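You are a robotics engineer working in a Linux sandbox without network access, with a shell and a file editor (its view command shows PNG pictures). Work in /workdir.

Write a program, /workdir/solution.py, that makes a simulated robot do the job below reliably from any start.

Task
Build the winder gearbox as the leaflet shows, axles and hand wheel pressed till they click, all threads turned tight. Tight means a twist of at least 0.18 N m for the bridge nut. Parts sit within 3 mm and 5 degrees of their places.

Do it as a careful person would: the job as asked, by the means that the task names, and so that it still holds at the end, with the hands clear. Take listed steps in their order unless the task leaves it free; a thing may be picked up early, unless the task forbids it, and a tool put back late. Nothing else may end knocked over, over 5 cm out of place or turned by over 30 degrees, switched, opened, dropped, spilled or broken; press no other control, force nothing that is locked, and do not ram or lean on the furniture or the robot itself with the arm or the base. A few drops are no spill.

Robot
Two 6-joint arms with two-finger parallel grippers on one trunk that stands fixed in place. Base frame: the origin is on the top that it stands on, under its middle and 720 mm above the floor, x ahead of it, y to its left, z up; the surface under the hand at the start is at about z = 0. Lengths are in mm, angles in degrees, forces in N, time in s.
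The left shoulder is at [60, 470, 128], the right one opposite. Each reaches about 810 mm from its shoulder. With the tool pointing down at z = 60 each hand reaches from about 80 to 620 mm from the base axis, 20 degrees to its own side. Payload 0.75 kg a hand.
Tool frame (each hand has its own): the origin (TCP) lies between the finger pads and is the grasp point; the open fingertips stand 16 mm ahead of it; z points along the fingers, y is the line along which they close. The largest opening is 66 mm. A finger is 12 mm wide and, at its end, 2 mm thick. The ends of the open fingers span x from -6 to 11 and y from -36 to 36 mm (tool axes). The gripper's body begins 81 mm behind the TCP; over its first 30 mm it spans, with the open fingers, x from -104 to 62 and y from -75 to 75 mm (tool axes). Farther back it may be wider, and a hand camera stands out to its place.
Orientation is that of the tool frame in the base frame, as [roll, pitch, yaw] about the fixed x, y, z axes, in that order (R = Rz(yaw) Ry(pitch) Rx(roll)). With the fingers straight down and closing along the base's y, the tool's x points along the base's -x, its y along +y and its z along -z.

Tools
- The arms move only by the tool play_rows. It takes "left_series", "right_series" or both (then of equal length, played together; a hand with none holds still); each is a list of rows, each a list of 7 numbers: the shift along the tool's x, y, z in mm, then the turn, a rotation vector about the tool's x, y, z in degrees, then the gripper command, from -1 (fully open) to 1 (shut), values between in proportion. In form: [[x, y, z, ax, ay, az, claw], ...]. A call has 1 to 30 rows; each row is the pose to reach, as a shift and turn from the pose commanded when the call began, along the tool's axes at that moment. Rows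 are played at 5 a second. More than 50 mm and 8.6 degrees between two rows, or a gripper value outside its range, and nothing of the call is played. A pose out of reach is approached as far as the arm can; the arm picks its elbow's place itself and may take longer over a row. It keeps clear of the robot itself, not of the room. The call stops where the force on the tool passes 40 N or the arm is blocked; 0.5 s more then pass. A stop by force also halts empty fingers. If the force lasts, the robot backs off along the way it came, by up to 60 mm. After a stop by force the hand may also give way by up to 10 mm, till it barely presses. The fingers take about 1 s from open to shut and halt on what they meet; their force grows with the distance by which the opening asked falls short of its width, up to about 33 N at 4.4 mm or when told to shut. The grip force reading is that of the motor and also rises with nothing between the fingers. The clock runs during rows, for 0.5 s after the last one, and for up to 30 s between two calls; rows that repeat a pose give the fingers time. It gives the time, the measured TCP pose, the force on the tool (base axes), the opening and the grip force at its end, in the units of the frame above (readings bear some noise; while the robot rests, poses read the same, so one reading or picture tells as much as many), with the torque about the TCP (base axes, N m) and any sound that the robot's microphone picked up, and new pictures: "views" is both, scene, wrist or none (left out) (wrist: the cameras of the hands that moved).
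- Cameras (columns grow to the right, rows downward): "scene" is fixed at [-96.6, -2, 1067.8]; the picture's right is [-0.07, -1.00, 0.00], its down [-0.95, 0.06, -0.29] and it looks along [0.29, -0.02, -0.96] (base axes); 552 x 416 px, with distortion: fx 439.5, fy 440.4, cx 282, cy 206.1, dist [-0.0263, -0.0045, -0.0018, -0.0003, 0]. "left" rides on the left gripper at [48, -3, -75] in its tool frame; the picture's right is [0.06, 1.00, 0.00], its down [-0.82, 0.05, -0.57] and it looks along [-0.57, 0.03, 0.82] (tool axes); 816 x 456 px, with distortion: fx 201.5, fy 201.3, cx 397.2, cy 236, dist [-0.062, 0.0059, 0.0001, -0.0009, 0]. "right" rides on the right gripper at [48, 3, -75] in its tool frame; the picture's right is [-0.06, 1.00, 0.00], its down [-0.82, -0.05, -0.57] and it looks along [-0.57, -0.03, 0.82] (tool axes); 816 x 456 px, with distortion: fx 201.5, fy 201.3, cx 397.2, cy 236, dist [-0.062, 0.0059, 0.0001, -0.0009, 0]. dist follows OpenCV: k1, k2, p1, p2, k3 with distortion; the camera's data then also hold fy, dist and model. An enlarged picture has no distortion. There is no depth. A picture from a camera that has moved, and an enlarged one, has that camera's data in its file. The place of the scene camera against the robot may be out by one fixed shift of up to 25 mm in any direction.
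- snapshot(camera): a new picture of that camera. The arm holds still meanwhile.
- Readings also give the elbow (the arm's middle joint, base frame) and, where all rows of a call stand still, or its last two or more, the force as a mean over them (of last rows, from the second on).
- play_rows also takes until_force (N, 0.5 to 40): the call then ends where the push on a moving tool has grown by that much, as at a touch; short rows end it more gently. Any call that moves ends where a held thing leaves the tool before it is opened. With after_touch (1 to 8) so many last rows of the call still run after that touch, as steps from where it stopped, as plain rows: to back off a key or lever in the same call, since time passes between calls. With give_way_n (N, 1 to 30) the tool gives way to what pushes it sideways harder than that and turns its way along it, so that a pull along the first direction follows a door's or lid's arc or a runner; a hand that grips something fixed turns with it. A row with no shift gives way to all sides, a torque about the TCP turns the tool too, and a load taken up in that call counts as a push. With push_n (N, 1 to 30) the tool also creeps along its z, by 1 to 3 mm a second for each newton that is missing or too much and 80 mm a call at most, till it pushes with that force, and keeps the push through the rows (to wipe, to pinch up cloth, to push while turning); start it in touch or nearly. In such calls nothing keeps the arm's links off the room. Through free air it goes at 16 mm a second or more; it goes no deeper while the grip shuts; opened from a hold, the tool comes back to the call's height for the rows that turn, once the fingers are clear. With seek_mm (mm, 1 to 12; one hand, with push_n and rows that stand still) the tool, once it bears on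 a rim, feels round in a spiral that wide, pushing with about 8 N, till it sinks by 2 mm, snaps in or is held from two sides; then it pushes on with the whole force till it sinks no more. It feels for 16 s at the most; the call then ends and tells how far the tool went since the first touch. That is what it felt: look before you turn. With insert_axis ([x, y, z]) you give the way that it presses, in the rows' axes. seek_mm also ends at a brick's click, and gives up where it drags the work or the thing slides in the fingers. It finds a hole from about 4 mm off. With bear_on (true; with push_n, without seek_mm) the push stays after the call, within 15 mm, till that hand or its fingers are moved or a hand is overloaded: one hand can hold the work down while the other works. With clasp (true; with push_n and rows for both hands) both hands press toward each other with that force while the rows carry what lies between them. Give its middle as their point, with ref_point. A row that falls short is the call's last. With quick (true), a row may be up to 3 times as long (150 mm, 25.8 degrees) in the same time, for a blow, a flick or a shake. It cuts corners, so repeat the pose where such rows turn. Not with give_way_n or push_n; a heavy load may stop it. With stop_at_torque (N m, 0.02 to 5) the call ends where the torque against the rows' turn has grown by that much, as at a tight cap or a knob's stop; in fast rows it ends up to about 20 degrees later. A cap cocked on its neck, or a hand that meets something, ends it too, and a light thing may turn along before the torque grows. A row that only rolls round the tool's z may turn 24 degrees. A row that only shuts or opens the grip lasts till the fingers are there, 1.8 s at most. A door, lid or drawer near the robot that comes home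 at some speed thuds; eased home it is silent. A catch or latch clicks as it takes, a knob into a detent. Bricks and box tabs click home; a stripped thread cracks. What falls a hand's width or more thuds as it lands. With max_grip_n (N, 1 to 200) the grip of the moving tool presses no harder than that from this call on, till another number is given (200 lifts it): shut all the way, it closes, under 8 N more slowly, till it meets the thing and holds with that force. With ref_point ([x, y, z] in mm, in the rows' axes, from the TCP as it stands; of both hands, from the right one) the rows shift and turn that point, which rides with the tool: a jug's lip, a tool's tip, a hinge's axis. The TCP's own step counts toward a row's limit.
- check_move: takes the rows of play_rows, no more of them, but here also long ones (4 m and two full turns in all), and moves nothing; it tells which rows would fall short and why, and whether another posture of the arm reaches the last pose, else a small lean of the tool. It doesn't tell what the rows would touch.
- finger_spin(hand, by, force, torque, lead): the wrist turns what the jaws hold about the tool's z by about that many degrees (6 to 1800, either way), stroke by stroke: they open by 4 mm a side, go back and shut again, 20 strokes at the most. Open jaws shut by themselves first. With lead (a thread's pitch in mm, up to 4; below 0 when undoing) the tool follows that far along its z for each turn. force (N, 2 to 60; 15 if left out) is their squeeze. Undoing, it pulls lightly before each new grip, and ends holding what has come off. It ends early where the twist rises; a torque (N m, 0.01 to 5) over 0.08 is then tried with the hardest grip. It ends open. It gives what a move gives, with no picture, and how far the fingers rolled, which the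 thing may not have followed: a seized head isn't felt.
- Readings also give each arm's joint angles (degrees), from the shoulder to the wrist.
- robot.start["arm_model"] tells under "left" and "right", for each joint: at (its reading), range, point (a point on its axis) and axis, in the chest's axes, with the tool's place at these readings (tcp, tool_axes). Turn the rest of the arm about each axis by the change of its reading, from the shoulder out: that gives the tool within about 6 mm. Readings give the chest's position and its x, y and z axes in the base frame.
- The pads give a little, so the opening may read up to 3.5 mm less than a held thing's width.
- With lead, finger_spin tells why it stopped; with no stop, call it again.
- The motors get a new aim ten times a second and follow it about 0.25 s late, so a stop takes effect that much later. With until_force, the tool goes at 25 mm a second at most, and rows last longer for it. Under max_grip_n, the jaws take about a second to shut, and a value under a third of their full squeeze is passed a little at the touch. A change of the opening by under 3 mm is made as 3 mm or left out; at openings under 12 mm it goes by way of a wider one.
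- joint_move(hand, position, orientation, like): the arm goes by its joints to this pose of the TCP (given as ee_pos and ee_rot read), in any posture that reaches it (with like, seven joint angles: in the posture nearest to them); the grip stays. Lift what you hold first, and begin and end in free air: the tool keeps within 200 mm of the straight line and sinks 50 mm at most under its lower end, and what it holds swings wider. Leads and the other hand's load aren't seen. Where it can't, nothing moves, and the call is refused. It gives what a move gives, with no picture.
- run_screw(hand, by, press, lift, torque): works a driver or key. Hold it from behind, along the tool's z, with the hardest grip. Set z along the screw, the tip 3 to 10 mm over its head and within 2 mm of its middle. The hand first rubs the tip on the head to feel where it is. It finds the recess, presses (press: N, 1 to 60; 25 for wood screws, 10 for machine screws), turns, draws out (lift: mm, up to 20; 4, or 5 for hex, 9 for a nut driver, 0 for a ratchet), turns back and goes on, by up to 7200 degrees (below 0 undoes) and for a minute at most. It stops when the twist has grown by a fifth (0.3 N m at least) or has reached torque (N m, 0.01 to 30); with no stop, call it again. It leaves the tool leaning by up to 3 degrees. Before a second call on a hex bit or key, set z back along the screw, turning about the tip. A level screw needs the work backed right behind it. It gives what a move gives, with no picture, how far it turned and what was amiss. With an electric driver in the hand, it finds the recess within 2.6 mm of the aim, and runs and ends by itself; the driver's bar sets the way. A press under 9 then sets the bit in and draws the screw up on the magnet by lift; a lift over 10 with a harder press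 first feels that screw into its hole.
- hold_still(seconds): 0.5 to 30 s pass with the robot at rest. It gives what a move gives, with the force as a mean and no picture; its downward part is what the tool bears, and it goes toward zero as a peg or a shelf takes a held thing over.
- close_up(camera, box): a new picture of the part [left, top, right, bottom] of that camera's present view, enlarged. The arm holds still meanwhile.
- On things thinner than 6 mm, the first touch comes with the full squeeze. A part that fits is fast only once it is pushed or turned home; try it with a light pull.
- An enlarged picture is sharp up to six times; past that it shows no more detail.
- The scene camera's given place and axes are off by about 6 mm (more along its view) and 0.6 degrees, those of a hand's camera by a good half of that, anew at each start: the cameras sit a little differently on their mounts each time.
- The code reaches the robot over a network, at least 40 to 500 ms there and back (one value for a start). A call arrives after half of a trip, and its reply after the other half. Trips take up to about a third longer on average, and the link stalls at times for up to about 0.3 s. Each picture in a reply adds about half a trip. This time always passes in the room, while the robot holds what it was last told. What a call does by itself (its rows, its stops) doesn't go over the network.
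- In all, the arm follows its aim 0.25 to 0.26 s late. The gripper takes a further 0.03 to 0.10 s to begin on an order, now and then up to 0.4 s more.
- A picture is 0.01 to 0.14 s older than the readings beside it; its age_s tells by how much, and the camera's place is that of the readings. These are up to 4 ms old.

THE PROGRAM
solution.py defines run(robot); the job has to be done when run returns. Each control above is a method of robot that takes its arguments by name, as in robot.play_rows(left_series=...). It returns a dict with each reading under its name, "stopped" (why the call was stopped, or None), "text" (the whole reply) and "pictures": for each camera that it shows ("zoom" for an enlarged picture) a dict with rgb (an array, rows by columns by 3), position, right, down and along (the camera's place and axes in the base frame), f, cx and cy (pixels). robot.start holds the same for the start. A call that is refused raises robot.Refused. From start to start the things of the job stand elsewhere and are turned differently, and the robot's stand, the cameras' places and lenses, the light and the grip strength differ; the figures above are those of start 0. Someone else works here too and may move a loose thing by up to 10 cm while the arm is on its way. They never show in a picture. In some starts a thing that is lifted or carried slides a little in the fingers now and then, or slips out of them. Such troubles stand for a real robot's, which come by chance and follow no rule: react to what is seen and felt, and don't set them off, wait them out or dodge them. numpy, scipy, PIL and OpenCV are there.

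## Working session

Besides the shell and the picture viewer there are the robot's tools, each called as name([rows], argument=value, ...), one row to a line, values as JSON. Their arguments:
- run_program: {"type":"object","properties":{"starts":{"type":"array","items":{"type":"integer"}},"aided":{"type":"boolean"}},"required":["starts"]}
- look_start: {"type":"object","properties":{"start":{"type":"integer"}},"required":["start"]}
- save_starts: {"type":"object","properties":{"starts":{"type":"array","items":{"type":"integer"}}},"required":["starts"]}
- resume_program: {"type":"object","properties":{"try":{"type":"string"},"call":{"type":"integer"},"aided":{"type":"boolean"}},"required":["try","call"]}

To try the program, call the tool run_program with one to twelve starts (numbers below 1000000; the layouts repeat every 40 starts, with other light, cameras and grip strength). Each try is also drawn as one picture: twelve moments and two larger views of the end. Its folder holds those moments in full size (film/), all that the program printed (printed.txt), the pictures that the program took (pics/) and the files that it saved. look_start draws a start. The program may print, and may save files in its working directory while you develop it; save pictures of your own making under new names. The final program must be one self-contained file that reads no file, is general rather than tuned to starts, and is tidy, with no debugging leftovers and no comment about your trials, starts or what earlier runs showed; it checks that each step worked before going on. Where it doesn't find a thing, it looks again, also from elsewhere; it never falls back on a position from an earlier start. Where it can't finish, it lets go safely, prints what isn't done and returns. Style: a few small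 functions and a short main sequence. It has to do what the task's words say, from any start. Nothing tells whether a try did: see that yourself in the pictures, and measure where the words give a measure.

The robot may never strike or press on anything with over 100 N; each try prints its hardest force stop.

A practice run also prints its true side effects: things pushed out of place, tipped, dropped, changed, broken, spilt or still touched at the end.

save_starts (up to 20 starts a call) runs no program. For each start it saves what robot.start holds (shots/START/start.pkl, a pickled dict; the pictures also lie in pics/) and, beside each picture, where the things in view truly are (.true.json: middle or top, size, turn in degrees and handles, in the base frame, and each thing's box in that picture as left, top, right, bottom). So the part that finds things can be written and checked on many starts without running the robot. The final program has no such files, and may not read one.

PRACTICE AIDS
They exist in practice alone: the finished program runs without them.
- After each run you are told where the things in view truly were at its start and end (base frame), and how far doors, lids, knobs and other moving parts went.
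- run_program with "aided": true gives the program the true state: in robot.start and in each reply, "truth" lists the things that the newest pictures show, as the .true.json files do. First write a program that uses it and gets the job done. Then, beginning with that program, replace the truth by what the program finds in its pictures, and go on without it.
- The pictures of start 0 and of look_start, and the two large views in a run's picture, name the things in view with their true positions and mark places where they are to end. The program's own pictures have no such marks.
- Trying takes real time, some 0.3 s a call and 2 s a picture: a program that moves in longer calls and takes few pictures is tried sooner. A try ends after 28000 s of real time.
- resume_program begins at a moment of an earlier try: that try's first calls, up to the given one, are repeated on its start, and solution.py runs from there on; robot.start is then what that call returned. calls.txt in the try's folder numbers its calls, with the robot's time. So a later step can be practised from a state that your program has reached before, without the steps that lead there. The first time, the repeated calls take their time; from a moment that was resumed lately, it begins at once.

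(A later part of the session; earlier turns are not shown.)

```bash
cd /workdir && cat src/f_plan.py src/g_find.py
```

```text
# ---------------------------------------------------------------- room for the hand

Grip = namedtuple("Grip", "height width")
GRIPS = {"axle": Grip(27, 6), "short spacer": Grip(4, 13), "medium spacer": Grip(10, 13),
         "long spacer": Grip(18, 13), "pillar": Grip(36, 13), "input gear": Grip(52, 14),
         "double gear": Grip(11.5, 27), "output gear": Grip(13, 30.6), "bridge": Grip(1, 30),
         "nut": Grip(6.5, 26), "hand wheel": Grip(7, 42)}
CLEAR = 95.0  # whatever is carried this high passes over everything
HAND_BOXES = np.array([[(-35, -75, -111), (30, 75, -81)], [(-120, -25, -140), (-60, 25, -88)],
                       [(30, -25, -110), (62, 25, -68)], [(-45, -40, -240), (45, 40, -111)]], float)
HAND_CORNERS = np.array([np.where((i & 1, i & 2, i & 4), *box) for box in HAND_BOXES for i in range(8)])
TRUNK = np.vstack([circle(45, z) for z in (20, 60)] + [circle(22, z, -z / 4) for z in range(80, 400, 20)]
                  + [circle(radius, z) + np.r_[SHOULDER * [1, side, 0], 0, 0, 0] for side in (1, -1)
                     for radius, z in ((110, 10), (110, 50), (110, 88), (85, 88), (55, 130), (55, 180))])[:, :3]


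def hand_at(point, yaw, lean=0):
    """The tool's pose with the fingertips at this point."""
    return downward(point, yaw, lean) @ pose(-TIP)


def strain(T, side):
    """How awkward this pose is for an arm; infinite out of reach."""
    span = norm(wrist_of(T, side))
    if span > 592:
        return np.inf
    q = joints_for(T, side)
    if abs(q[5]) > 160 or abs(q[0]) > 150 or not 15 < q[4] < 122:
        return np.inf
    return (q[5] / 110) ** 2 + (max(0, span - 555) / 25) ** 2


def clearance(T, opening, points, backdrop):
    """How near the hand comes to these points and to the leaning backdrop on its way down to T."""
    p = carry(inv(T), points - UP * np.arange(0, 60, 12)[:, None, None])
    boxes = [np.maximum(low - p, p - high).max(-1).min() for low, high in HAND_BOXES]
    corners = carry(T, HAND_CORNERS)
    return min(Fingers(opening).gap(p).min(), *boxes, (backdrop + 0.7 * corners[:, 2] - corners[:, 0]).min())


def stance(bench, arm, foot, grip, lean, yaws, part):
    """The cost and yaw of the best way for this arm to take this grip on what stands at `foot`."""
    if norm(foot - SHOULDER * [1, arm.side, 0]) > 570 + 4 * abs(lean):
        return np.inf, 0
    points = np.vstack([TRUNK] + [carry(thing.T, thing.shape.rims[::3, :3]) for thing in bench.others(part)
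                                  if norm((thing.place - foot)[:2]) > 5 and not isinstance(thing.shape, Plate)])
    points = np.vstack([points[norm((points - foot)[:, :2], axis=1) < 260], -999 * UP])
    options = [(np.inf, 0)]
    for yaw in yaws:
        low, high = (hand_at((*foot[:2], z + grip.height), yaw, lean) for z in (foot[2], CLEAR))
        cost = max(strain(low, arm.side), strain(high, arm.side))
        if cost < min(options)[0]:
            room = clearance(low, grip.width + 12, points, bench.backdrop)
            options.append((cost + max(0, 14 - room) ** 2 / 20 + 30 * (room < 0), yaw))
    return min(options)


ALL_ROUND = range(0, 360, 15)
Move = namedtuple("Move", "cost arm lean pick_yaw place_yaw goal")


def best_move(bench, part, start, goal, leans):
    """The handiest way for one arm to bring a part from one pose to another."""
    best, ways = Move(np.inf, *[None] * 5), [(ALL_ROUND, ALL_ROUND)]
    if part.name == "bridge":
        ways = [[[heading(T[:3, 0]) + flip] for T in (start, goal)] for flip in (0, 180)]
    for lean, arm, yaws in product(leans, bench.arms, ways):
        cost, chosen = abs(lean) / 6, []
        for T, choice in zip((start, goal), yaws):
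            if cost < best.cost:
                extra, yaw = stance(bench, arm, T[:3, 3], GRIPS[part.name], lean, choice, part)
                cost, chosen = cost + extra, chosen + [yaw]
        if cost < best.cost:
            best = Move(cost, arm, lean, *chosen, goal)
    return best


LEANS = 0, 8, -8, 16, -16, 24, -24


def stops(bench, part):
    """Where a part may be set down on its way: an axle in a free hole, anything else on the bare table."""
    if part.name == "axle":
        holes = [bench.bed.T @ shift(i * PITCH, 0, AXLE_FOOT) for i in range(-2, 3)]
        return [T for T in holes if all(norm(T[:3, 3] - thing.place) > 5 for thing in bench.things)]
    spots = np.array(list(product(range(130, 320, 45), range(-300, 301, 50), [2])), float)
    room = np.min([thing.gap(spots + UP * thing.place[2]) for thing in bench.others(part)], axis=0)
    return [shift(x, y, 0) for x, y, _ in spots[room > part.shape.half[0] + 25]]


def next_move(bench, part, goal, straight):
    """The move to the goal, or to a stop on the way there if two moves are handier than one."""
    last_leans = [0] if part.name == "nut" else LEANS
    best = best_move(bench, part, part.T, goal, last_leans)
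    least = best.cost - 3
    for stop in stops(bench, part) if least > 0 and not (straight and least < np.inf) else ():
        second = best_move(bench, part, stop, goal, last_leans[:2])
        if second.cost < least and norm((stop - goal)[:3, 3]) > 5:
            first = best_move(bench, part, part.T, stop, LEANS)
            if first.cost + second.cost < least:
                best, least = first, first.cost + second.cost
    if best.cost == np.inf:
        raise Trouble(f"the {part.name} is out of reach")
    return best


# ---------------------------------------------------------------- finding things

WHITE, TEAL = (1, 1, 1), (0.35, 0.61, 0.61)
PAINTS = {"rack": (0.73, 0.6, 0.45), "bridge": (0.78, 0.2, 0.22), "double gear": (1.03, 0.54, 0.32),
          "output gear": (0.34, 0.47, 0.83), "hand wheel": TEAL, "input gear": TEAL, "pillar": (0.7, 0.57, 0.27),
          "nut": (0.25, 0.25, 0.25), "long spacer": WHITE, "medium spacer": WHITE, "short spacer": WHITE}
NOWHERE = shift(0, 0, -999)


def best_guess(bench, view, part, moves, turns=(0,), blur=0.5):
    """Which of these shifts and turns of a part, with what rides on it, the picture bears out best: (score, pose)."""
    family, options = bench.family(part), []
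    screens = [thing for thing in bench.things if thing not in family and norm(thing.place - part.place) < 200]
    for turn in turns:
        guess = [Thing(thing.name, part.T @ spin(2, turn) @ inv(part.T) @ thing.T) for thing in family]
        scores = match(view, view.outline(guess, screens * (part is not bench.bed)), moves, blur)
        options.append((scores.max(), pose(moves[scores.argmax()]) @ part.T @ spin(2, turn)))
    return max(options, key=first)


def painted(view, name, T):
    """How well the colour on top of what stands at T suits this part, up to 1."""
    colours = view.sample(view.pixels(carry(T, SHAPES[name].patch))[None])[0]
    off = np.log(np.median(np.nan_to_num(colours, nan=1), axis=0) / view.white / PAINTS[name])
    return np.exp(-off.var() / 0.2 ** 2 - off.mean() ** 2 / 1.3 ** 2)


def sightings(view, name):
    """Where something of this part's outline and colour shows in the picture, as (score, pose, view)."""
    shape, paint, found = SHAPES[name], np.log(PAINTS[name]), []
    cells, colours = view.plan(shape.face + REST_TOP * (name == "bridge"))
    field = colours @ unit(paint - paint.mean() + 0.001)
    around = square(shape.half[0] + 8)
    bore = norm(around, axis=2) < 2.9
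    for yaw in range(0, 180, 20) if isinstance(shape, Plate) else [0]:
        gap = shape.gap(carry(spin(2, -yaw), around + UP * (shape.face - 0.1)))
        outside = (gap > 0) * (gap < 3 + shape.half[1] / 4) * (10 * bore + (name != "nut"))
        for score, place in peaks(cells, resemblance(field, (gap < 0) - outside), 24 if name == "nut" else 8):
            T = pose(place - UP * shape.face, (0, 0, yaw))
            found.append((score * painted(view, name, T), T, view))
    return found


def candidates(bench, views, part):
    """Poses that the part may have, the likeliest first, with how well all the pictures bear them out."""
    plate, tried, options = isinstance(part.shape, Plate), [], []
    for score, T, view in sorted((s for view in views for s in sightings(view, part.name)), key=first, reverse=True):
        if score < 0.2 or len(tried) == (4 if plate else 16):
            break
        if all(norm(T[:3, 3] - place) > 4 + 20 * plate for place in tried) and bench.is_free(T[:3, 3]):
            tried.append(T[:3, 3])
            part.T = T
            if plate:
                part.T = best_guess(bench, view, part, grid(24, 2), np.arange(-12, 13, 3), 1.2)[1]
            part.T = best_guess(bench, view, part, grid(5, 0.8), np.add.outer(part.shape.turns, [0, 180][:1 + plate]).ravel())[1]
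            scores = [best_guess(bench, view, part, grid(4, 0.8))[0] * painted(view, part.name, part.T)
                      for view in views if not view.hides(carry(part.T, part.shape.patch), []).any()]
            options.append((sum(scores) / (len(scores) + 1), part.T))
            part.T = NOWHERE
    return sorted(options, key=first, reverse=True)


def survey(bench):
    """Finds the bed and all that stands loose on the table; what is in doubt gets a close look."""
    views, parts = list(bench.tour()), [thing for thing in bench.things if thing.name in PAINTS and thing.base is None]
    view = max(views, key=lambda view: len(view.outline([bench.bed])))
    if best_guess(bench, view, bench.bed, grid(8, 1))[0] < 0.3:
        bench.bed.T = best_guess(bench, view, bench.bed, grid(112, 4), np.arange(-45, 46, 3), 2.5)[1]
        bench.bed.T = best_guess(bench, view, bench.bed, grid(6, 0.8), np.arange(-2, 2.1, 0.5))[1]
    if any(map(bench.held, bench.arms)):
        return
    for part in parts:
        part.T = NOWHERE
    for name in PAINTS:
        missing = [part for part in parts if part.name == name]
        for support, T in candidates(bench, views, missing[0]) if missing else ():
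            if missing and support > 0.1 and bench.is_free(T[:3, 3]):
                missing[0].T = T
                P('found', name, support, T[:3, 3], heading(T[:3, 0]))
                if support > 0.22 and "spacer" not in name or confirm(bench, missing[0]):
                    missing.pop(0)
                else:
                    missing[0].T = NOWHERE
    bench.backdrop = max(bench.backdrop, *(part.place[0] + 38 for part in parts))


def confirm(bench, part):
    """Looks at a part from close by and from two sides, which shows whether it has the right height."""
    move, rays, top = best_move(bench, part, part.T, part.T, LEANS), [], part.place[2] + part.shape.height
    if move.cost == np.inf:
        return False
    arm, inward = move.arm, np.array([250, 300 * move.arm.side, 0]) - part.place
    hover(bench, move, part)
    for aside in (0, 90 * np.sign(inward @ arm.T[:3, 1])):
        if aside:
            arm.glide(pose(unit(inward) * 20) @ arm.T @ shift(0, aside, 0), step=25, rest=4)
        if not locate(bench, arm, part, 12):
            return False
        rays.append((carry(arm.T, arm.mount[:3, 3]), part.place + UP * part.shape.height))
    (eye, seen), (other_eye, other_seen) = rays
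    along = np.linalg.lstsq(np.c_[seen - eye, other_eye - other_seen], other_eye - eye, rcond=None)[0][0]
    meeting = eye + along * (seen - eye)
    P('confirm', meeting - UP * top)
    part.T = pose(meeting - UP * part.shape.height - part.place) @ part.T
    return abs(meeting[2] - top) < 4.5


def locate(bench, arm, part, reach):
    """Looks for a part within `reach` of where it should stand; returns whether it is there."""
    view = arm.look(part.cage(reach + 3))
    guess = Thing(part.name, best_guess(bench, view, part, grid(reach, 0.8), part.shape.turns)[1])
    edges = view.outline([guess], bench.others(part))
    T, share = fit(view, guess.T, edges, np.array([3, 3, 1, 0.3, 0.3, 3]), (1, 0.6, 0.4))
    if share > 0.25:
        part.T = pose(T[:3, 3], (0, 0, heading(T[:3, 0])))
    return share > 0.25


def see_bed(bench, view):
    """Finds the bed afresh in this picture."""
    bed = bench.bed
    for reach in (0, 12):
        before, bed.T = bed.T, best_guess(bench, view, bed, grid(reach, 1))[1]
        edges = view.outline(bench.family(bed), bench.things)
        T, share = fit(view, bed.T, edges, np.array([2, 2, 0.5, 0.1, 0.1, 0.5]), (2.5, 1.5, 1, 0.6, 0.4))
        bed.T = T if share > 0.45 else before
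        if share > 0.45:
            return
    raise Trouble("the bed is not where it was")


def see_held(view, arm, part):
    """Checks how the part sits in the fingers."""
    edges, options = view.outline([part]), []
    moves = np.array([(x, 0, z) for x in np.arange(-4, 4.1, 0.5) for z in np.arange(-6, 6.1, 1)]) @ arm.T[:3, :3].T
    slid = pose(moves[match(view, edges, moves, 0.4).argmax()])
    for start, doubt, favour in ((np.eye(4), (0.5, 0.5, 0.3, 0.3, 0.3, 3), 0.15), (slid, (1.5,) * 5 + (3,), 0)):
        T, share = fit(view, start @ part.T, moved(start, edges), np.array(doubt), (1, 0.6, 0.4))
        options.append((match(view, view.outline([Thing(part.name, T)]), np.zeros((1, 3)), 0.3)[0] + favour, T))
    P('held', np.array([o[0] for o in options]), untwist(inv(arm.T) @ max(options, key=first)[1] @ inv(part.at))[3:], (inv(arm.T) @ max(options, key=first)[1] - part.at)[:3, 3])
    part.T = max(options, key=first)[1]


def see_seated(bench, arm, part, step):
    """Checks that the part just let go stands on its seat."""
    view = arm.look(part.cage(30))
    see_bed(bench, view)
    rises = np.arange(-3, step.entry - step.z + 3, 0.7)
    score, T = best_guess(bench, view, part, UP * rises[:, None], part.shape.turns, 0.4)
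    rise = T[2, 3] - part.place[2]
    P('seated', score, rise)
    mark(view, view.outline([Thing(part.name, T)], bench.others(part)), 'seated')
    if score < 0.05:
        part.base, part.at = None, NOWHERE
        raise Trouble(f"the {part.name} is not on the bed")
    if rise > 3.5 and part.name != "axle":
        part.T = T
        raise Trouble(f"the {part.name} is stuck above its seat")
```

```bash
cd /workdir && cat src/h_job.py
```

```text
# ---------------------------------------------------------------- the bench

Step = namedtuple("Step", "name x z entry")  # a seat on the bed, and the height at which the part meets its pin
LEAFLET = [*(Step("axle", i * PITCH, AXLE_FOOT, BED_TOP) for i in range(-2, 3)),
           Step("short spacer", 0, 16, 70), Step("medium spacer", PITCH, 16, 70), Step("long spacer", 2 * PITCH, 16, 70),
           Step("input gear", -2 * PITCH, 16, 70), Step("double gear", -PITCH, 16, 70), Step("double gear", 0, 25, 70),
           Step("double gear", PITCH, 34, 70), Step("output gear", 2 * PITCH, 43, 70),
           Step("pillar", -STUD_X, 16, 78), Step("pillar", STUD_X, 16, 78), Step("bridge", 0, 64, 78),
           Step("nut", -STUD_X, 70, 81), Step("nut", STUD_X, 70, 81), Step("hand wheel", -2 * PITCH, 75, 83)]


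class Bench:
    """The two arms and all that is known to stand on the table."""

    def __init__(self, robot):
        readings, rack = dict(robot.start), Thing("rack", NOWHERE)
        self.arms = [Arm(robot, side, readings) for side in (1, -1)]
        self.bed, self.backdrop, self.tours = Thing("bed", NOWHERE), 340, 0
        self.things = [self.bed, rack, *(Thing("stud", shift(x, 0, BED_TOP), self.bed) for x in (-STUD_X, STUD_X)),
                       *(Thing("axle", shift(38 * i, 0, AXLE_FOOT), rack) for i in range(-2, 3)),
                       *(Thing(step.name, NOWHERE) for step in LEAFLET if step.name != "axle")]

    def others(self, part):
        return [thing for thing in self.things if thing is not part]

    def family(self, part):
        """The part and what rides on it, but for what may turn its teeth any way."""
        return [part] + [thing for thing in self.things if thing.base is part and len(thing.shape.turns) != 8 and thing.name != "nut"]

    def is_free(self, place):
        return all(thing.gap(place + UP) > 5 for thing in self.things)

    def held(self, arm):
        return next((thing for thing in self.things if thing.base is arm), None)

    def open_steps(self):
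        """What is left to do, in order; the farthest axle hole comes first, so that the nearer ones can pass axles on."""
        steps = [step for step in LEAFLET if all(thing.step != step for thing in self.things)]
        axles = sorted((step for step in steps if step.name == "axle"),
                       key=lambda step: -norm(carry(self.bed.T, (step.x, 0, 0)) - SHOULDER))
        return axles + steps[len(axles):]

    def unclicked(self):
        fits = [thing for thing in self.things if thing.step and thing.name in ("axle", "hand wheel")]
        return fits if sum(arm.clicks for arm in self.arms) < len(fits) else []

    def make_way(self, arm):
        """Parks the other arm."""
        for other in self.arms:
            parking = downward((250, 470 * other.side, 230), 180)
            if other is not arm and norm((other.T - parking)[:3, 3]) > 40:
                other.travel(parking, rest=0)

    def tour(self):
        """Pictures of the whole table top, taken from other places each time."""
        aside = (0, 0, 30, -25)[self.tours % 4]
        self.tours += 1
        for arm in self.arms:
            self.make_way(arm)
            arm.opening = 0 if self.held(arm) else 66
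            for x, y in ((320, 120), (125, 100), (135, 260), (320, 300), (300, 500)):
                arm.travel(downward((x, (y + aside) * arm.side, 270), 180 + aside), rest=4)
                yield arm.look()


# ---------------------------------------------------------------- handling


def holds(arm, part):
    return abs(arm.width + 1.5 - GRIPS[part.name].width) < 2.7


def approach(move, part, height):
    """The hand's pose with the fingertips so high above the part's foot."""
    yaw = move.pick_yaw
    if part.name == "bridge":
        yaw += wrap(2 * (heading(part.T[:3, 0]) - yaw)) / 2
    return hand_at(part.place + UP * height, yaw, move.lean) @ shift(TIP[0] * (part.name == "nut"), 0, 0)


def hover(bench, move, part):
    bench.make_way(move.arm)
    move.arm.opening = GRIPS[part.name].width + 12
    move.arm.travel(approach(move, part, CLEAR + 5 - part.place[2]), rest=4)


def pick(bench, move, part):
    arm, grip = move.arm, GRIPS[part.name]
    hover(bench, move, part)
    for reach, height, step in ((12, part.shape.height + 8, 20), (3, grip.height, 8)):
        if not locate(bench, arm, part, reach):
            raise Trouble(f"the {part.name} is not where it was")
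        arm.lower(approach(move, part, height), step, rest=4 if reach > 3 else 2)
    held = inv(arm.T) @ part.T
    arm.grip(0)
    P('gripped', arm.width, carry(inv(held), TIP))
    if not holds(arm, part):
        raise Trouble(f"the fingers missed the {part.name}")
    held[1, 3] -= carry(held, UP * grip.height)[1]
    part.origin, part.base, part.at, part.step = part.T, arm, held, None
    part.place_yaw, part.lean = move.place_yaw, move.lean
    arm.glide(pose(UP * 20) @ arm.T, rest=0)
    arm.glide(pose(UP * max(0, CLEAR - part.place[2])) @ arm.T, step=30, rest=0)


def let_go(arm, part, base, T):
    arm.glide(arm.T, rest=0)
    arm.grip(arm.width + 12, max_grip_n=200)
    part.base = base
    part.T = T
    arm.rise(CLEAR + 15, rest=3)


def turned_to_place(part, place):
    """The pose that the held part gets at this place when the hand turns as planned."""
    return pose(place, (0, 0, heading((downward(place, part.place_yaw, part.lean) @ part.at)[:3, 0])))


def set_down(bench, part, T):
    """Stands the held part on the table."""
    arm = part.base
    arm.travel(pose(UP * CLEAR) @ T @ inv(part.at), rest=0)
    arm.glide(pose(UP * 18) @ T @ inv(part.at), step=25, rest=4)
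    see_held(arm.look(part.cage(8)), arm, part)
    arm.lower(pose(UP * 5) @ T @ inv(part.at))
    arm.glide(pose(-UP - arm.lag) @ T @ inv(part.at), step=3)
    let_go(arm, part, None, T)


FEELERS = (0, 0), (0, 0), (1.3, 0), (-1.3, 0), (0, 1.3), (0, -1.3), (2.5, 0), (-2.5, 0)
LIGHTLY_HELD = "input gear", "hand wheel"  # these go on the one axle that cannot be pressed again once they are on


class Fitting:
    """A held part on its way to its seat on the bed."""

    def __init__(self, bench, part, step):
        self.bench, self.arm, self.part, self.step = bench, part.base, part, step
        self.seat = shift(step.x, 0, step.z)
        if part.name != "bridge":
            self.seat = inv(bench.bed.T) @ turned_to_place(part, carry(bench.bed.T, self.seat[:3, 3]))
            self.seat = pose(self.seat[:3, 3], (0, 0, heading(self.seat[:3, 0])))

    @property
    def height(self):
        return carry(inv(self.bench.bed.T), self.part.place)[2]

    def hand(self, z, turn=0):
        return self.bench.bed.T @ shift(0, 0, z - self.step.z) @ self.seat @ spin(2, turn) @ inv(self.part.at)

    def line_up(self):
        """Holds the part over its seat and looks at both in one picture."""
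        arm, part, bed = self.arm, self.part, self.bench.bed
        arm.glide(self.hand(self.step.entry + 18), step=12, rest=4)
        if part.name in LIGHTLY_HELD:
            arm.grip(0, max_grip_n=3)
        if not holds(arm, part):
            raise Trouble(f"the {part.name} has slipped")
        view = arm.look(np.vstack([part.cage(6), carry(bed.T, grid(42, 84) + (self.step.x, 0, BED_TOP))]))
        see_held(view, arm, part)
        see_bed(self.bench, view)

    def enter(self):
        """Starts the part on its pin or in its hole, feeling round if it does not go at once."""
        arm, part, entry = self.arm, self.part, self.step.entry
        self.bench.make_way(arm)
        arm.travel(self.hand(max(CLEAR, entry + 34)), rest=0)
        for aside in FEELERS:
            self.line_up()
            arm.lower(self.hand(entry + 5) @ shift(*aside, 0), rest=2)
            arm.dip(part.at[:3, 3], carry(self.hand(entry) @ shift(*aside, 0), part.at[:3, 3]), 7)
            if part.name in LIGHTLY_HELD:
                see_held(arm.look(part.cage(12)), arm, part)
            tip('enter', self)
            if self.height < entry - 3.5:
                return
        raise Trouble(f"the {part.name} does not go on")

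    def sink(self):
        """Lowers the part to its seat, turning a gear till its teeth mesh."""
        self.arm.glide(self.hand(self.step.z - 1), step=8)
        tip('down', self)
        for turn in (3, 6, 9, 12, 15, 9, 3, -3) if "gear" in self.part.name else ():
            if self.height > self.step.z + 4:
                self.arm.glide(self.hand(self.height - 3, turn=turn), rest=1)
                tip(turn, self)

    def release(self):
        let_go(self.arm, self.part, self.bench.bed, self.bench.bed.T @ self.seat)


def tighten(arm):
    """Runs the held nut down its stud, stroke by stroke, and turns it tight."""
    start, turned, drag = arm.T, 0, []
    for _ in range(12):
        arm.play([np.r_[arm.aim(pose(-UP * (2 + min(turned / 360, 4.5))) @ start)[:5], arm.command[5]]])
        begun = arm.q[5]
        if arm.roll(150, 10.1, stop_at_torque=0.15):
            drag.append(arm.reading("moment")[2])
        else:
            for _ in range(15):
                arm.roll(arm.command[5] + 1, 2)
                if arm.reading("moment")[2] > np.median(drag or [0.15]) + TIGHT:
                    P('tight', turned + arm.q[5] - begun, arm.reading('moment')[2], np.array(drag), carry(inv(start), arm.T[:3, 3]))
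                    return
        turned += arm.q[5] - begun
        P('turned', turned, carry(inv(start), arm.T[:3, 3]), arm.reading('ft_force'), arm.reading('moment')[2])
        arm.grip(38)
        arm.roll(-150, 22)
        arm.grip(0)
    raise Trouble("a nut does not come tight")


TIGHT = 0.27  # N m, with a margin for the reading's noise


def press(bench, part):
    """Presses on a part's top with the shut fingertips till it clicks."""
    def top(above=0):
        return carry(part.T, UP * (part.shape.height + above))

    _, yaw, arm = min(((*stance(bench, arm, top(), Grip(0, 0), 0, ALL_ROUND, part), arm) for arm in bench.arms), key=first)
    P('press', part.name, part.at[0, 3], arm.name, yaw)
    bench.make_way(arm)
    arm.opening = 0
    arm.travel(hand_at(top(35), yaw), rest=4)
    see_bed(bench, arm.look(carry(bench.bed.T, grid(42, 84) + (part.at[0, 3], 0, 40))))
    arm.lower(hand_at(top(20), yaw))
    arm.lower(hand_at(top(5), yaw), rest=2)
    arm.dip(TIP, top(), 3)
    arm.click(top(), relief=20)
    arm.rise(CLEAR + 15)


# ---------------------------------------------------------------- the job


def fetch(bench, step):
    """Takes up a part for this step; what is out of one hand's reach is passed on by way of a stop."""
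    for straight in (False, True):
        goal = bench.bed.T @ shift(step.x, 0, step.z)
        parts = [t for t in bench.things if t.name == step.name and not t.step and t.place[2] > NOWHERE[2, 3] / 2]
        if not parts:
            raise Trouble(f"the {step.name} is not to be seen")
        part = min(parts, key=lambda part: best_move(bench, part, part.T, goal, LEANS).cost)
        move = next_move(bench, part, goal, straight)
        P('move', part.name, part.place, move.cost, move.arm.name, move[2:5], move.goal is goal)
        pick(bench, move, part)
        if move.goal is goal:
            return part
        if part.name == "axle":
            fitting = Fitting(bench, part, step._replace(x=carry(inv(bench.bed.T), move.goal[:3, 3])[0]))
            fitting.enter()
            fitting.release()
        else:
            set_down(bench, part, turned_to_place(part, move.goal[:3, 3]))
    raise Trouble(f"the {step.name} is out of reach")


def install(bench, step):
    part = next(filter(None, map(bench.held, bench.arms)), None) or fetch(bench, step)
    fitting = Fitting(bench, part, step)
    checkpoint(bench, 'held')
    fitting.enter()
    if part.name == "nut":
        tighten(fitting.arm)
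    elif part.name not in LIGHTLY_HELD:
        fitting.sink()
    if part.name == "axle":
        fitting.arm.click(part.place, relief=0)
    fitting.release()
    see_seated(bench, fitting.arm, part, step)
    part.step, bench.last = step, step


def click_home(bench):
    """Presses axles and hand wheel, those nearest to the last work first, till every one has clicked and stayed so."""
    fitted = {thing.name: thing for thing in bench.things if thing.step}
    parts = sorted(bench.unclicked(), key=lambda part: (abs(part.step.x - bench.last.x), part.name == "axle"))
    parts = [part for part in parts if part.step != LEAFLET[0] or "input gear" not in fitted]
    nearest = [part for part in parts if part.step.x == bench.last.x]
    for part in nearest + (parts if bench.last.name != "input gear" else []):
        if bench.unclicked():
            press(bench, part)
    if bench.unclicked() and "input gear" in fitted and "bridge" not in fitted:
        gear = fitted["input gear"]
        move = min((best_move(bench, gear, gear.T, stop, LEANS) for stop in stops(bench, gear)), key=first)
        pick(bench, move, gear)
        set_down(bench, gear, turned_to_place(gear, move.goal[:3, 3]))
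        bench.last = LEAFLET[0]
    elif bench.unclicked():
        raise Trouble("an axle or the hand wheel does not click")


def clear_hands(bench):
    """Lifts both hands out of the work and notes what they have lost."""
    for arm in bench.arms:
        part = bench.held(arm)
        if part and not holds(arm, part):
            part.base, part.at, part = None, NOWHERE, None
        if not part:
            arm.grip(min(66, arm.width + 12), max_grip_n=200)
        if carry(arm.T, TIP)[2] < CLEAR + 60:
            arm.rise(CLEAR + 60)


def build(bench):
    setbacks = 0
    while bench.unclicked() or bench.open_steps():
        checkpoint(bench, 'click' if bench.unclicked() else bench.open_steps()[0])
        try:
            if bench.unclicked():
                click_home(bench)
            else:
                install(bench, bench.open_steps()[0])
        except Trouble as trouble:
            setbacks += 1
            P('TROUBLE', trouble)
            if setbacks > LIMIT:
                raise
            clear_hands(bench)
            survey(bench)
```

```bash
cd /workdir && cat src/dev.py src/x_exp.py tmp/full.sh tmp/mk.sh tmp/brief.py tmp/ex.py tmp/t43.py
```

```text
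import pickle, os, time, traceback
np.set_printoptions(suppress=True, linewidth=200, precision=2)
LOG = []; OUT = []; BASE = [0]
class Rec:
    def __init__(s, robot): s.r = robot; s.start = robot.start; s.Refused = robot.Refused; s.last = robot.start; LOG.append(('start', {}, robot.start))
    def __getattr__(s, n):
        def f(**k):
            try: r = getattr(s.r, n)(**k)
            except Exception as e: P('REFUSED', n, str(e)[:200]); raise
            LOG.append((n, k, r))
            if 'left_ee_pos' in r: s.last = r
            if r.get('stopped'): P('STOP', r['stopped'][:200])
            for l in r['text'].split('\n'):
                if l.startswith('heard'): P(l)
            return r
        return f
def N(): return len(LOG) - 1 + BASE[0]
def P(*a): OUT.append('[%d] ' % N() + ' '.join(('%.2f' % x if isinstance(x, (float, np.floating)) else str(x)) for x in a))
VIEWS = []
def save():
    for n, k, r in LOG: r.pop('pictures', None) if n != 'start' else None
    pickle.dump(LOG, open('log.pkl', 'wb')); open('out.txt', 'w').write('\n'.join(OUT) + '\n'); pickle.dump(VIEWS, open('views.pkl', 'wb'))
def mark(v, pts, name, im=None, col=(0, 0, 255)):
    if im is None: im = (255 * ((v.rgb[..., ::-1] - 8) / 255) ** 0.7).astype(np.uint8).copy()
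    for u in v.pixels(pts[:, :3]): cv2.circle(im, (int(u[0] * 8), int(u[1] * 8)), 7, col, -1, cv2.LINE_AA, 3)
    cv2.imwrite('m%03d_%s.jpg' % (N(), name), im); return im
def say(A, tag):
    r = A.robot.last; extra = [l for l in r['text'].split('\n') if not l.startswith(('left_', 'right_', 'chest', 'time', 'left joints', 'right joints', 'stops so', 'stopped'))]
    P(tag, 't', r['time'], 'at', A.T[:3, 3], 'F', A.reading('ft_force'), 'M', A.reading('moment'), 'w', A.width, '|', (r['stopped'] or '')[:110], extra or '')
def tip(tag, f):
    P(tag, untwist(inv(f.bench.bed.T @ f.seat) @ f.part.T)[:5], 'F', f.arm.reading('ft_force'), 'w', f.arm.width)
def dump(bench):
    idx = lambda b: None if b is None else ('arm', b.side) if isinstance(b, Arm) else bench.things.index(b)
    return dict(arms=[{n: np.copy(getattr(a, n)) if n in ('fault', 'mount') else getattr(a, n) for n in a.__dict__ if n not in ('robot', 'readings')} for a in bench.arms],
                things=[(t.name, t.at.copy(), idx(t.base), {k: v for k, v in ((k, tuple(v) if isinstance(v, tuple) else v) for k, v in t.__dict__.items()) if k not in ('name', 'at', 'base', 'shape')}) for t in bench.things],
                other={k: tuple(v) if isinstance(v, tuple) else v for k, v in bench.__dict__.items() if k not in ('arms', 'bed', 'things')})
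def checkpoint(bench, tag=''):
    pickle.dump(dump(bench), open('s%03d.pkl' % N(), 'wb')); P('=====', tag, 't', bench.arms[0].readings['time']); open('out.txt', 'w').write('\n'.join(OUT) + '\n')
def restore(bench, st):
    arms = bench.arms
    for a, d in zip(arms, st['arms']): a.__dict__.update(d)
    things = [Thing(n, at) for n, at, *_ in st['things']]
    for t, (_, _, b, extra) in zip(things, st['things']):
        t.base = None if b is None else things[b] if isinstance(b, int) else arms[b[1] < 0]; t.__dict__.update(extra); t.step = t.step and Step(*t.step)
    bench.bed = things[0]; bench.things = things; bench.__dict__.update(st['other']); bench.last = Step(*st['other'].get('last', LEAFLET[0])); return bench
BENCH = [None]
def begin(robot, run=None, call=0):
    rb = Rec(robot); BASE[0] = call; bench = BENCH[0] = Bench(rb)
    if run: restore(bench, pickle.load(open(f'/workdir/runs/{run}/s{call:03d}.pkl', 'rb')))
    return rb, bench.arms, bench
_fit, _look = fit, Arm.look
def fit(view, T, edges, *a):
    F, share = _fit(view, T, edges, *a); import sys; who = sys._getframe(1).f_code.co_name
    P('  fit', who, len(edges), share, untwist(inv(T) @ F)[[0, 1, 2, 5]])
    if len(edges): mark(view, moved(F @ inv(T), edges), who)
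    return F, share
def look(self, points=None):
    v = _look(self, points); import sys
    VIEWS.append(dict(n=N(), who=sys._getframe(1).f_code.co_name, side=self.side, T=v.T, tool=self.T, q=self.q, width=self.width, f=v.f, centre=v.centre, state=dump(BENCH[0]) if BENCH[0] else None, truth=LOG[-1][2].get('truth'))); return v
Arm.look = look
def guarded(f):
    def run(robot):
        try: f(robot)
        except Exception: P(traceback.format_exc()[-900:])
        finally:
            if BENCH[0]: checkpoint(BENCH[0], 'end')
            save()
    return run
GL=[]; _glide=Arm.glide
def glide(self, T, step=10, rest=2, **o):
    q0=self.q; c0=self.command; goal=self.aim(T)
    try: _glide(self, T, step, rest, **o)
    finally: GL.append(dict(n=N(), side=self.side, q0=q0, c0=c0, goal=goal, c=self.command, q=self.q, step=step, rest=rest, F=self.reading('ft_force'))); pickle.dump(GL, open('gl.pkl','wb'))
Arm.glide=glide
LIMIT = 3
def snap(bench, arm, part, m=25, tag='done'):
    v = arm.look(part.cage(m)); mark(v, v.outline([part], bench.things), tag); return v
def truths(*names):
    for t in LOG[-1][2].get('truth') or []:
        if any(n in t['name'] for n in names): P('   truth', t['name'], t['centre'], t['size'], 'yaw', t['yaw'], 'tilt', t['tilt'], t.get('foot_top_z'))
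cd /workdir; sh tmp/mk.sh <<'EOF'
@guarded
def run(robot):
    rb, arms, bench = begin(robot)
    calibrate(bench); checkpoint(bench, 'calibrated'); survey(bench); build(bench); P('DONE')
EOF
cd /workdir; cat src/[a-w]_*.py src/dev.py src/x_exp.py - > solution.py
import sys,glob,re
for d in sorted(glob.glob(f'/workdir/runs/{sys.argv[1]}*')):
    try: L=open(d+'/out.txt').read().split('\n')
    except: print(d,'no out'); continue
    o=[]; last=''
    for l in L:
        m=re.match(r'\[(\d+)\] (.*)',l)
        if not m: 
            if l.strip(): last=l.strip()[:120]
            continue
        n,t=m.groups()
        if t.startswith('====='):
            k=re.match(r"===== Step\(name='(.*?)', x=(?:np.float64\()?(-?\d+)",t)
            if k: o.append(' |%s:%s%s'%(n,''.join(w[0] for w in k.group(1).split()).upper(),k.group(2)))
            elif 'click' in t: o.append(' |%s:click'%n)
            elif 'end' in t: o.append(' END@%s %s %s'%(n,t.split()[-1],last))
        elif t.startswith('enter'): o.append('.')
        elif t.startswith('heard'): o.append(' '+t[7:])
        elif t.startswith('press'): o.append(' P%d'%float(re.search(r'-?[\d.]+',t).group()))
        elif t.startswith('move') and t.endswith('False'): o.append(' relay')
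        elif re.match(r'-?\d+ \[',t): o.append('~')
        elif t.startswith(('TROUBLE','STOP','REFUSED','DONE')) and 'torque' not in t: o.append('\n   <%s %s>'%(n,t[:100]))
    print(d[14:],''.join(o))
import sys,re,pickle
run,a,b=sys.argv[1],int(sys.argv[2]),int(sys.argv[3]); names=sys.argv[4].split(',') if len(sys.argv)>4 else []
L=pickle.load(open(f'/workdir/runs/{run}/log.pkl','rb')); lines=open(f'/workdir/runs/{run}/out.txt').read().split('\n')
base=int(re.findall(r'\[(\d+)\] ===== end',' '.join(lines))[0])-len(L)+1
cen=[]
for l in lines:
    m=re.match(r'\[(\d+)\] (.*)',l)
    if not m or not a<=int(m.group(1))<=b: continue
    n,t=int(m.group(1)),m.group(2)
    if 'centre' in t: cen.append(re.sub(r'\s+',' ',t[9:])); continue
    if t.startswith('found') or 'fit see_held' in t: continue
    tr=''
    if t.startswith(('enter','held','down','click','heard','gripped')): tr=[(x['centre'],x['tilt']) for x in L[n-base][2].get('truth') or [] if any(k in x['name'] for k in names) and ('axle' not in x['name'] or x['centre'][2]>38.5)]
    if cen and t.startswith(('enter','click')): t+=' c%d%s'%(len(cen),cen[-1]); cen=[]
    print(n,re.sub(r'\s+',' ',t)[:170],tr or '')
exec(open('/workdir/tmp/off.py').read())
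_views=views
for f in ('d_arm','e_cal','f_plan','g_find','h_job'): exec(open(f'/workdir/src/{f}.py').read())
exec(open('/workdir/src/dev.py').read().split('_fit, _look')[0])
views=_views
class R: start={}
def bench_of(v): return restore(Bench(R),v.state)
```

```bash
cd /workdir && python3 tmp/brief.py 039; cat tmp/off.py; ls runs | tail -8; ls runs/039_start12 | head -30
```

```text
039_start1  |87:A72 relay.. snap |138:A36....
   <186 STOP stopped in row 4 (left hand): the held thing left the tool; the commanded pose is now the measu>
   <186 TROUBLE stopped in row 4 (left hand): the held thing left the tool; the commanded pose is now the me> |224:A36
   <235 TROUBLE the bed is not where it was> pop |258:click P72 P72
   <300 TROUBLE an axle or the hand wheel does not click> |324:click P72 P72 pop snap
   <360 TROUBLE an axle or the hand wheel does not click> END@360 765.20 <run_path>.Trouble: an axle or the hand wheel does not click
039_start12  |69:A72. snap |97:A36. snap |134:A0. snap |160:A-36. snap |186:A-72. snap |225:SS0. |249:MS36. pop |268:click P36 snap |280:LS72 pop. |300:click P72 snap |311:IG-72. |336:DG-36
   <347 TROUBLE the bed is not where it was> |371:DG-36 pop. |383:click P-36 snap |401:DG0. |428:DG36 pop.~~ |451:click P36 snap |461:OG72. pop |480:click P72 snap |496:P-115. |516:P115.
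   <541 TROUBLE the pillar is stuck above its seat> |565:P115. |585:B0 pop........
   <638 TROUBLE the bridge does not go on> |661:click P72 P36 pop P0 snap P-36
   <727 TROUBLE the input gear is not where it was> END@727 1229.50 <run_path>.Trouble: the input gear is not where it was
039_start30  |67:A72... snap
   <100 STOP stopped in row 4 (left hand): the held thing left the tool; the commanded pose is now the measu> pop
   <100 TROUBLE stopped in row 4 (left hand): the held thing left the tool; the commanded pose is now the me> |142:A72....
   <198 TROUBLE the bed is not where it was> |221:A72
   <225 TROUBLE the bed is not where it was> |248:A72
   <252 TROUBLE the bed is not where it was> END@252 485.30 <run_path>.Trouble: the bed is not where it was
039_start8  |67:A72........ snap
   <145 STOP stopped in row 4 (left hand): the held thing left the tool; the commanded pose is now the measu> pop
   <145 TROUBLE stopped in row 4 (left hand): the held thing left the tool; the commanded pose is now the me> |183:A72
   <185 TROUBLE the axle is not where it was> |226:A72 snap. pop.......
   <309 TROUBLE the axle does not go on> |332:A72........
   <399 TROUBLE the axle does not go on> END@399 837.90 <run_path>.Trouble: the axle does not go on
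import sys,pickle,glob,time
for f in ('a_math','b_shapes','c_vision'): exec(open(f'/workdir/src/{f}.py').read())
sys.path.insert(0,'/workdir/tmp'); from tile import tile
np.set_printoptions(suppress=True, linewidth=200, precision=2)
def ee(r,n): return pose(r[n+'_ee_pos'],Rotation.from_euler('xyz',r[n+'_ee_rot'],degrees=True).as_rotvec(degrees=True))
def setfault(v,fault):
    v.tool=tool_at(v.q+fault[:6],v.side); v.T=v.tool@twist(fault[6:])@MOUNT[v.side]; v.fingers=Thing('fingers',v.tool,shape=Fingers(v.width))
def zooms(run,faults=None):
    L=pickle.load(open(f'/workdir/runs/{run}/log.pkl','rb')); out=[]
    for i,(n,k,r) in enumerate(L):
        if n=='close_up' and k['camera']!='scene':
            nm=k['camera']; side=1 if nm=='left' else -1
            v=View(r['pictures']['zoom'],None,None); v.side=side; v.i=i; v.q=joints_for(ee(last,nm),side); v.width=last[nm+'_gripper_width']; v.truth=r.get('truth')
            setfault(v,faults[side] if faults else np.zeros(12)); out.append(v)
        elif 'left_ee_pos' in r: last=r
    return out
def draw(v,pts,col=(0,0,255),im=None,gamma=.7):
    if im is None: im=(255*((v.rgb[...,::-1]-8)/255)**gamma).astype(np.uint8).copy()
    for u in v.pixels(pts[:,:3]): cv2.circle(im,(int(u[0]*8),int(u[1]*8)),7,col,-1,cv2.LINE_AA,3)
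    return im
TRUTH=pickle.load(open('/workdir/tmp/allt.pkl','rb'))
def views(run):
    V=pickle.load(open(f'/workdir/runs/{run}/views.pkl','rb')); F=sorted(glob.glob(f'/workdir/runs/{run}/pics/*zoom*.png'))[-len(V):]; out=[]
    for d,f in zip(V,F):
        v=View(dict(rgb=cv2.imread(f)[...,::-1],f=d['f'][0],fy=d['f'][1],cx=d['centre'][0],cy=d['centre'][1]),d['T'],Thing('fingers',d['tool'],shape=Fingers(d['width'])))
        v.__dict__.update({k:d[k] for k in ('n','who','side','q','state','truth','tool')}); v.file=f; yield v
036_start30
036_start8
037_start12
038_start12
039_start1
039_start12
039_start30
039_start8
calls.txt
film
film.png
gl.pkl
log.pkl
m007_find_fingers.jpg
m022_find_fingers.jpg
m059_locate.jpg
m061_locate.jpg
m063_locate.jpg
m065_locate.jpg
m067_locate.jpg
m069_locate.jpg
m071_locate.jpg
m073_locate.jpg
m080_see_bed.jpg
m080_see_held.jpg
m097_seated.jpg
m097_see_bed.jpg
m099_locate.jpg
m101_locate.jpg
m108_see_bed.jpg
m108_see_held.jpg
m134_seated.jpg
m134_see_bed.jpg
m136_locate.jpg
m138_locate.jpg
m145_see_bed.jpg
m145_see_held.jpg
m160_seated.jpg
```

View /workdir/start0/pics/000_scene.png

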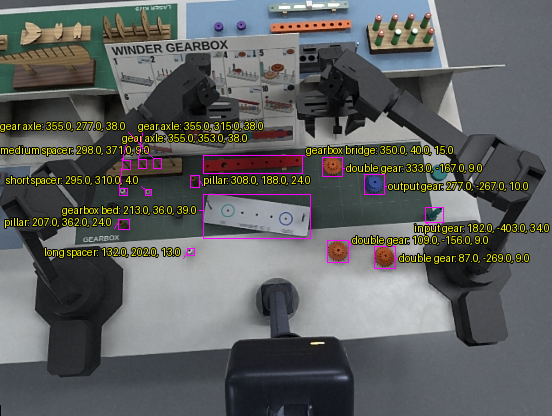

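```bash
cd /workdir && ls runs/037_start12 | grep -v jpg | tr '\n' ' '; echo; grep -v -e centre -e 'fit ' runs/037_start12/out.txt | cut -c1-150 | head -60; python3 tmp/ex.py 039_start8 67 146 axle | cut -c1-200
```

```text
calls.txt film film.png log.pkl out.txt pics printed.txt s258.pkl solution.py views.pkl 
[138] held [0.75 0.59] [0.02 0.01 0.  ] [-0.22  0.02 -0.03]
[141] peck [0 0] [0.66 0.63 1.14] IN (0.1 0.8 -1.0 F3) (-0.0 0.4 -4.0 F3) [([203.0, 41.0, 44.0], 0)]
[147] peck [0 0] [-0.66  0.58 -1.16] IN (-0.9 -0.5 0.2 F3) (-0.0 0.3 -3.3 F3) (0.1 0.5 -6.0 F4) [([203.0, 42.0, 42.0], 0)]
[153] peck [0 0] [-0.26  0.05  0.23] IN (-0.1 0.8 -1.1 F2) (0.1 0.6 -3.8 F2) (0.2 0.6 -5.9 F4) [([203.0, 42.0, 42.0], 0)]
[162] peck [0.8 0. ] [-0.29  0.41 -1.27] no (-2.6 -3.0 1.1 F0) (-3.2 -3.3 0.0 F5) (-3.2 -3.3 0.0 F10) PUSH(-2.6 -3.2 0.0 F12) (-2.5 -3.3 0.0 F8) [([20
[168] peck [0.  0.8] [-0.17 -1.72 -0.27] IN (0.9 -0.7 -0.5 F3) (0.4 -0.3 -1.7 F7) (0.5 0.2 -5.1 F4) [([203.0, 42.0, 43.0], 1)]
[176] peck [-0.8  0. ] [-0.58  1.19  1.13] IN (-0.7 -1.1 0.2 F3) (-0.9 -1.5 -0.2 F9) PUSH(0.5 0.4 -4.4 F4) (0.3 0.6 -8.6 F4) [([203.0, 42.0, 40.0], 1)
[184] peck [ 0.  -0.8] [ 0.77 -0.04 -0.77] no (-1.6 -1.2 0.3 F3) (-1.5 -0.9 -0.1 F10) PUSH(-1.1 -1.0 -0.1 F12) (-1.1 -0.9 -0.1 F10) [([203.0, 40.0, 48
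[190] peck [1.5 0. ] [0.05 0.32 0.27] IN (-0.7 -0.6 -0.4 F3) (-0.2 -0.2 -3.4 F4) (0.0 0.3 -7.1 F3) [([203.0, 41.0, 41.0], 0)]
[196] peck [0.  1.5] [-0.23 -0.88  0.84] IN (1.3 -0.9 -0.4 F4) (0.8 0.3 -2.9 F3) (0.9 0.2 -4.7 F3) [([203.0, 42.0, 43.0], 1)]
[202] peck [-1.5  0. ] [ 0.59 -0.7  -0.64] IN (1.6 0.2 -0.1 F3) (1.1 0.4 -3.2 F3) (1.2 0.5 -4.8 F3) [([203.0, 43.0, 44.0], 3)]
[211] peck [ 0.  -1.5] [0.16 1.57 0.52] no (-1.2 -0.5 0.5 F1) (-2.0 -1.7 -0.4 F7) (-2.0 -1.7 -0.4 F10) PUSH(-1.6 -1.1 -0.4 F6) (-1.6 -1.1 -0.4 F9) [([
[219] peck [3 0] [-0.12 -0.02 -0.23] no (-2.9 -1.2 -0.2 F6) (-2.9 -1.2 -0.2 F8) PUSH(-3.1 -1.6 -0.2 F9) (-3.1 -1.6 -0.2 F10) [([203.0, 38.0, 48.0], 3)
[227] peck [0 3] [ 1.29 -1.03 -0.57] no (2.6 -3.0 -0.1 F4) (2.6 -3.0 -0.1 F8) PUSH(2.8 -2.8 -0.2 F13) (2.7 -2.9 -0.2 F10) [([207.0, 42.0, 48.0], 2)]
[233] peck [-3  0] [-0.45  0.86 -0.47] IN (0.7 -0.6 1.7 F-1) (1.4 0.3 -1.7 F3) (1.1 0.6 -4.6 F4) [([203.0, 43.0, 44.0], 2)]
[242] peck [ 0 -3] [-0.43  0.36 -0.19] no (-3.3 0.8 0.7 F1) (-4.3 -0.2 -0.3 F11) (-4.6 -0.5 -0.3 F10) PUSH(-4.7 -0.9 -0.4 F9) (-4.7 -0.9 -0.4 F10) [([
[251] peck [0 0] [0.17 0.51 0.92] no (-2.8 -1.5 1.0 F2) (-3.1 -1.9 -0.2 F9) (-3.0 -2.0 -0.2 F10) PUSH(-2.6 -1.7 -0.2 F11) (-2.5 -1.6 -0.2 F9) [([203.0
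[256] peck [0 0] [2.03 0.03 0.53] IN (0.3 -0.6 -1.3 F5) (0.4 -0.0 -6.2 F2) [([203.0, 41.0, 42.0], 1)]
[258] ===== end t 432.70
67  fit locate 169 0.52 [0.08 0.29 0.44 0. ] 
67 confirm [293.87 425.8 0.19] 
67 ===== Step(name='axle', x=72.7, z=6.0, entry=16.0) t 185.40 
67 move axle [398.09 316.57 6. ] 3.82 left (16, 135, 105) True 
69  fit locate 101 0.77 [ 0.54 0.38 -0.01 0.01] 
71  fit locate 101 0.67 [-0.51 0.11 0.3 0.02] 
73 gripped 4.60 [ 0.92 0.37 26.63] 
75 ===== held t 200.90 
78 held [0.53 0.63] [ 0.05 -0.81 -0.02] [ 0.81 -0.01 0.43] [([285.0, -83.0, 66.0], 0)]
78  fit see_bed 250 0.95 [ 0.6 -0.37 -0.06 0.01] 
88 enter [-0.05 0.76 8.52 -0.25 0.09] F [-0.8, 2.4, 4.0] w 4.60 c8[ 1.24 -1.21] [([286.0, -86.0, 47.0], 1)]
90 held [0.79 0.63] [ 0.02 -0.1 -0.01] [-0.07 -0.03 0.1 ] [([286.0, -85.0, 65.0], 1)]
90  fit see_bed 250 0.94 [-0.2 -0.07 -0.23 0.06] 
93 enter [ 0.46 0.05 8.58 -0.18 0.12] F [-3.4, 11.0, 2.9] w 4.60 c2[ 0.24 -0.12] [([285.0, -86.0, 47.0], 1)]
95 held [0.76 0.61] [ 0.04 -0.1 -0.01] [-0.08 -0.04 0.09] [([285.0, -85.0, 64.0], 0)]
95  fit see_bed 251 0.94 [ 0.24 0.01 -0.03 -0.07] 
97 enter [-0.5 -0.71 9.84 -0.21 0.24] F [-1.7, 4.7, 6.4] w 4.60 c1[ 0.25 -0.47] [([285.0, -85.0, 48.0], 1)]
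99 held [0.77 0.62] [-0.03 -0.09 0.01] [-0.17 0.05 0.07] [([286.0, -86.0, 65.0], 1)]
99  fit see_bed 251 0.95 [-0.09 -0.02 -0.18 0. ] 
109 enter [ 0.65 -0.02 8.7 -0.14 0.05] F [-4.1, 8.4, 3.9] w 4.60 c8[-0.6 0.6] [([285.0, -85.0, 47.0], 1)]
111 held [0.8 0.66] [ 0.01 -0.07 -0. ] [-0.12 -0.05 0.07] [([285.0, -85.0, 64.0], 0)]
111  fit see_bed 250 0.93 [0.06 0.05 0.01 0.03] 
114 enter [-0.85 2.38 9.87 0.47 0.38] F [-5.7, 16.3, 2.9] w 4.60 c2[-0.35 0.33] [([288.0, -85.0, 48.0], 1)]
116 held [0.76 0.62] [ 0.02 -0.05 -0.01] [-0.06 -0. 0.05] [([285.0, -85.0, 65.0], 0)]
116  fit see_bed 251 0.94 [-0.11 0.07 -0.08 -0.06] 
120 enter [ 1.2 -1.35 9.93 -0.36 -0.18] F [-5.7, 17.4, 3.0] w 4.60 c3[ 0.38 -0.1 ] [([284.0, -85.0, 48.0], 1)]
122 held [0.78 0.63] [-0.02 0.02 0.01] [-0.05 0.07 -0.03] [([286.0, -85.0, 64.0], 1)]
122  fit see_bed 249 0.92 [-0.03 0.04 0.05 0.02] 
132 enter [-0.25 -0.7 9.75 0.19 -0.03] F [-3.6, 9.4, 5.4] w 4.60 c8[ 0.28 -0.85] [([285.0, -84.0, 48.0], 0)]
134 held [0.84 0.67] [ 0. 0.01 -0. ] [-0.07 -0. -0.03] [([285.0, -86.0, 66.0], 1)]
134  fit see_bed 253 0.93 [ 0.12 -0.23 0.06 0.05] 
136 enter [ 0.79 0.98 5.9 -0.65 0.57] F [-5.5, 12.9, 0.8] w 4.60 c1[ 0.08 -0.59] [([286.0, -86.0, 44.0], 2)]
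137 heard: snap 
137 down [ 0.85 0.82 -0.05 0.33 -0.17] F [8.0, -20.6, 0.8] w 4.60 
145 STOP stopped in row 4 (left hand): the held thing left the tool; the commanded pose is now the measured one 
145 heard: pop 
145 TROUBLE stopped in row 4 (left hand): the held thing left the tool; the commanded pose is now the measured one 
```

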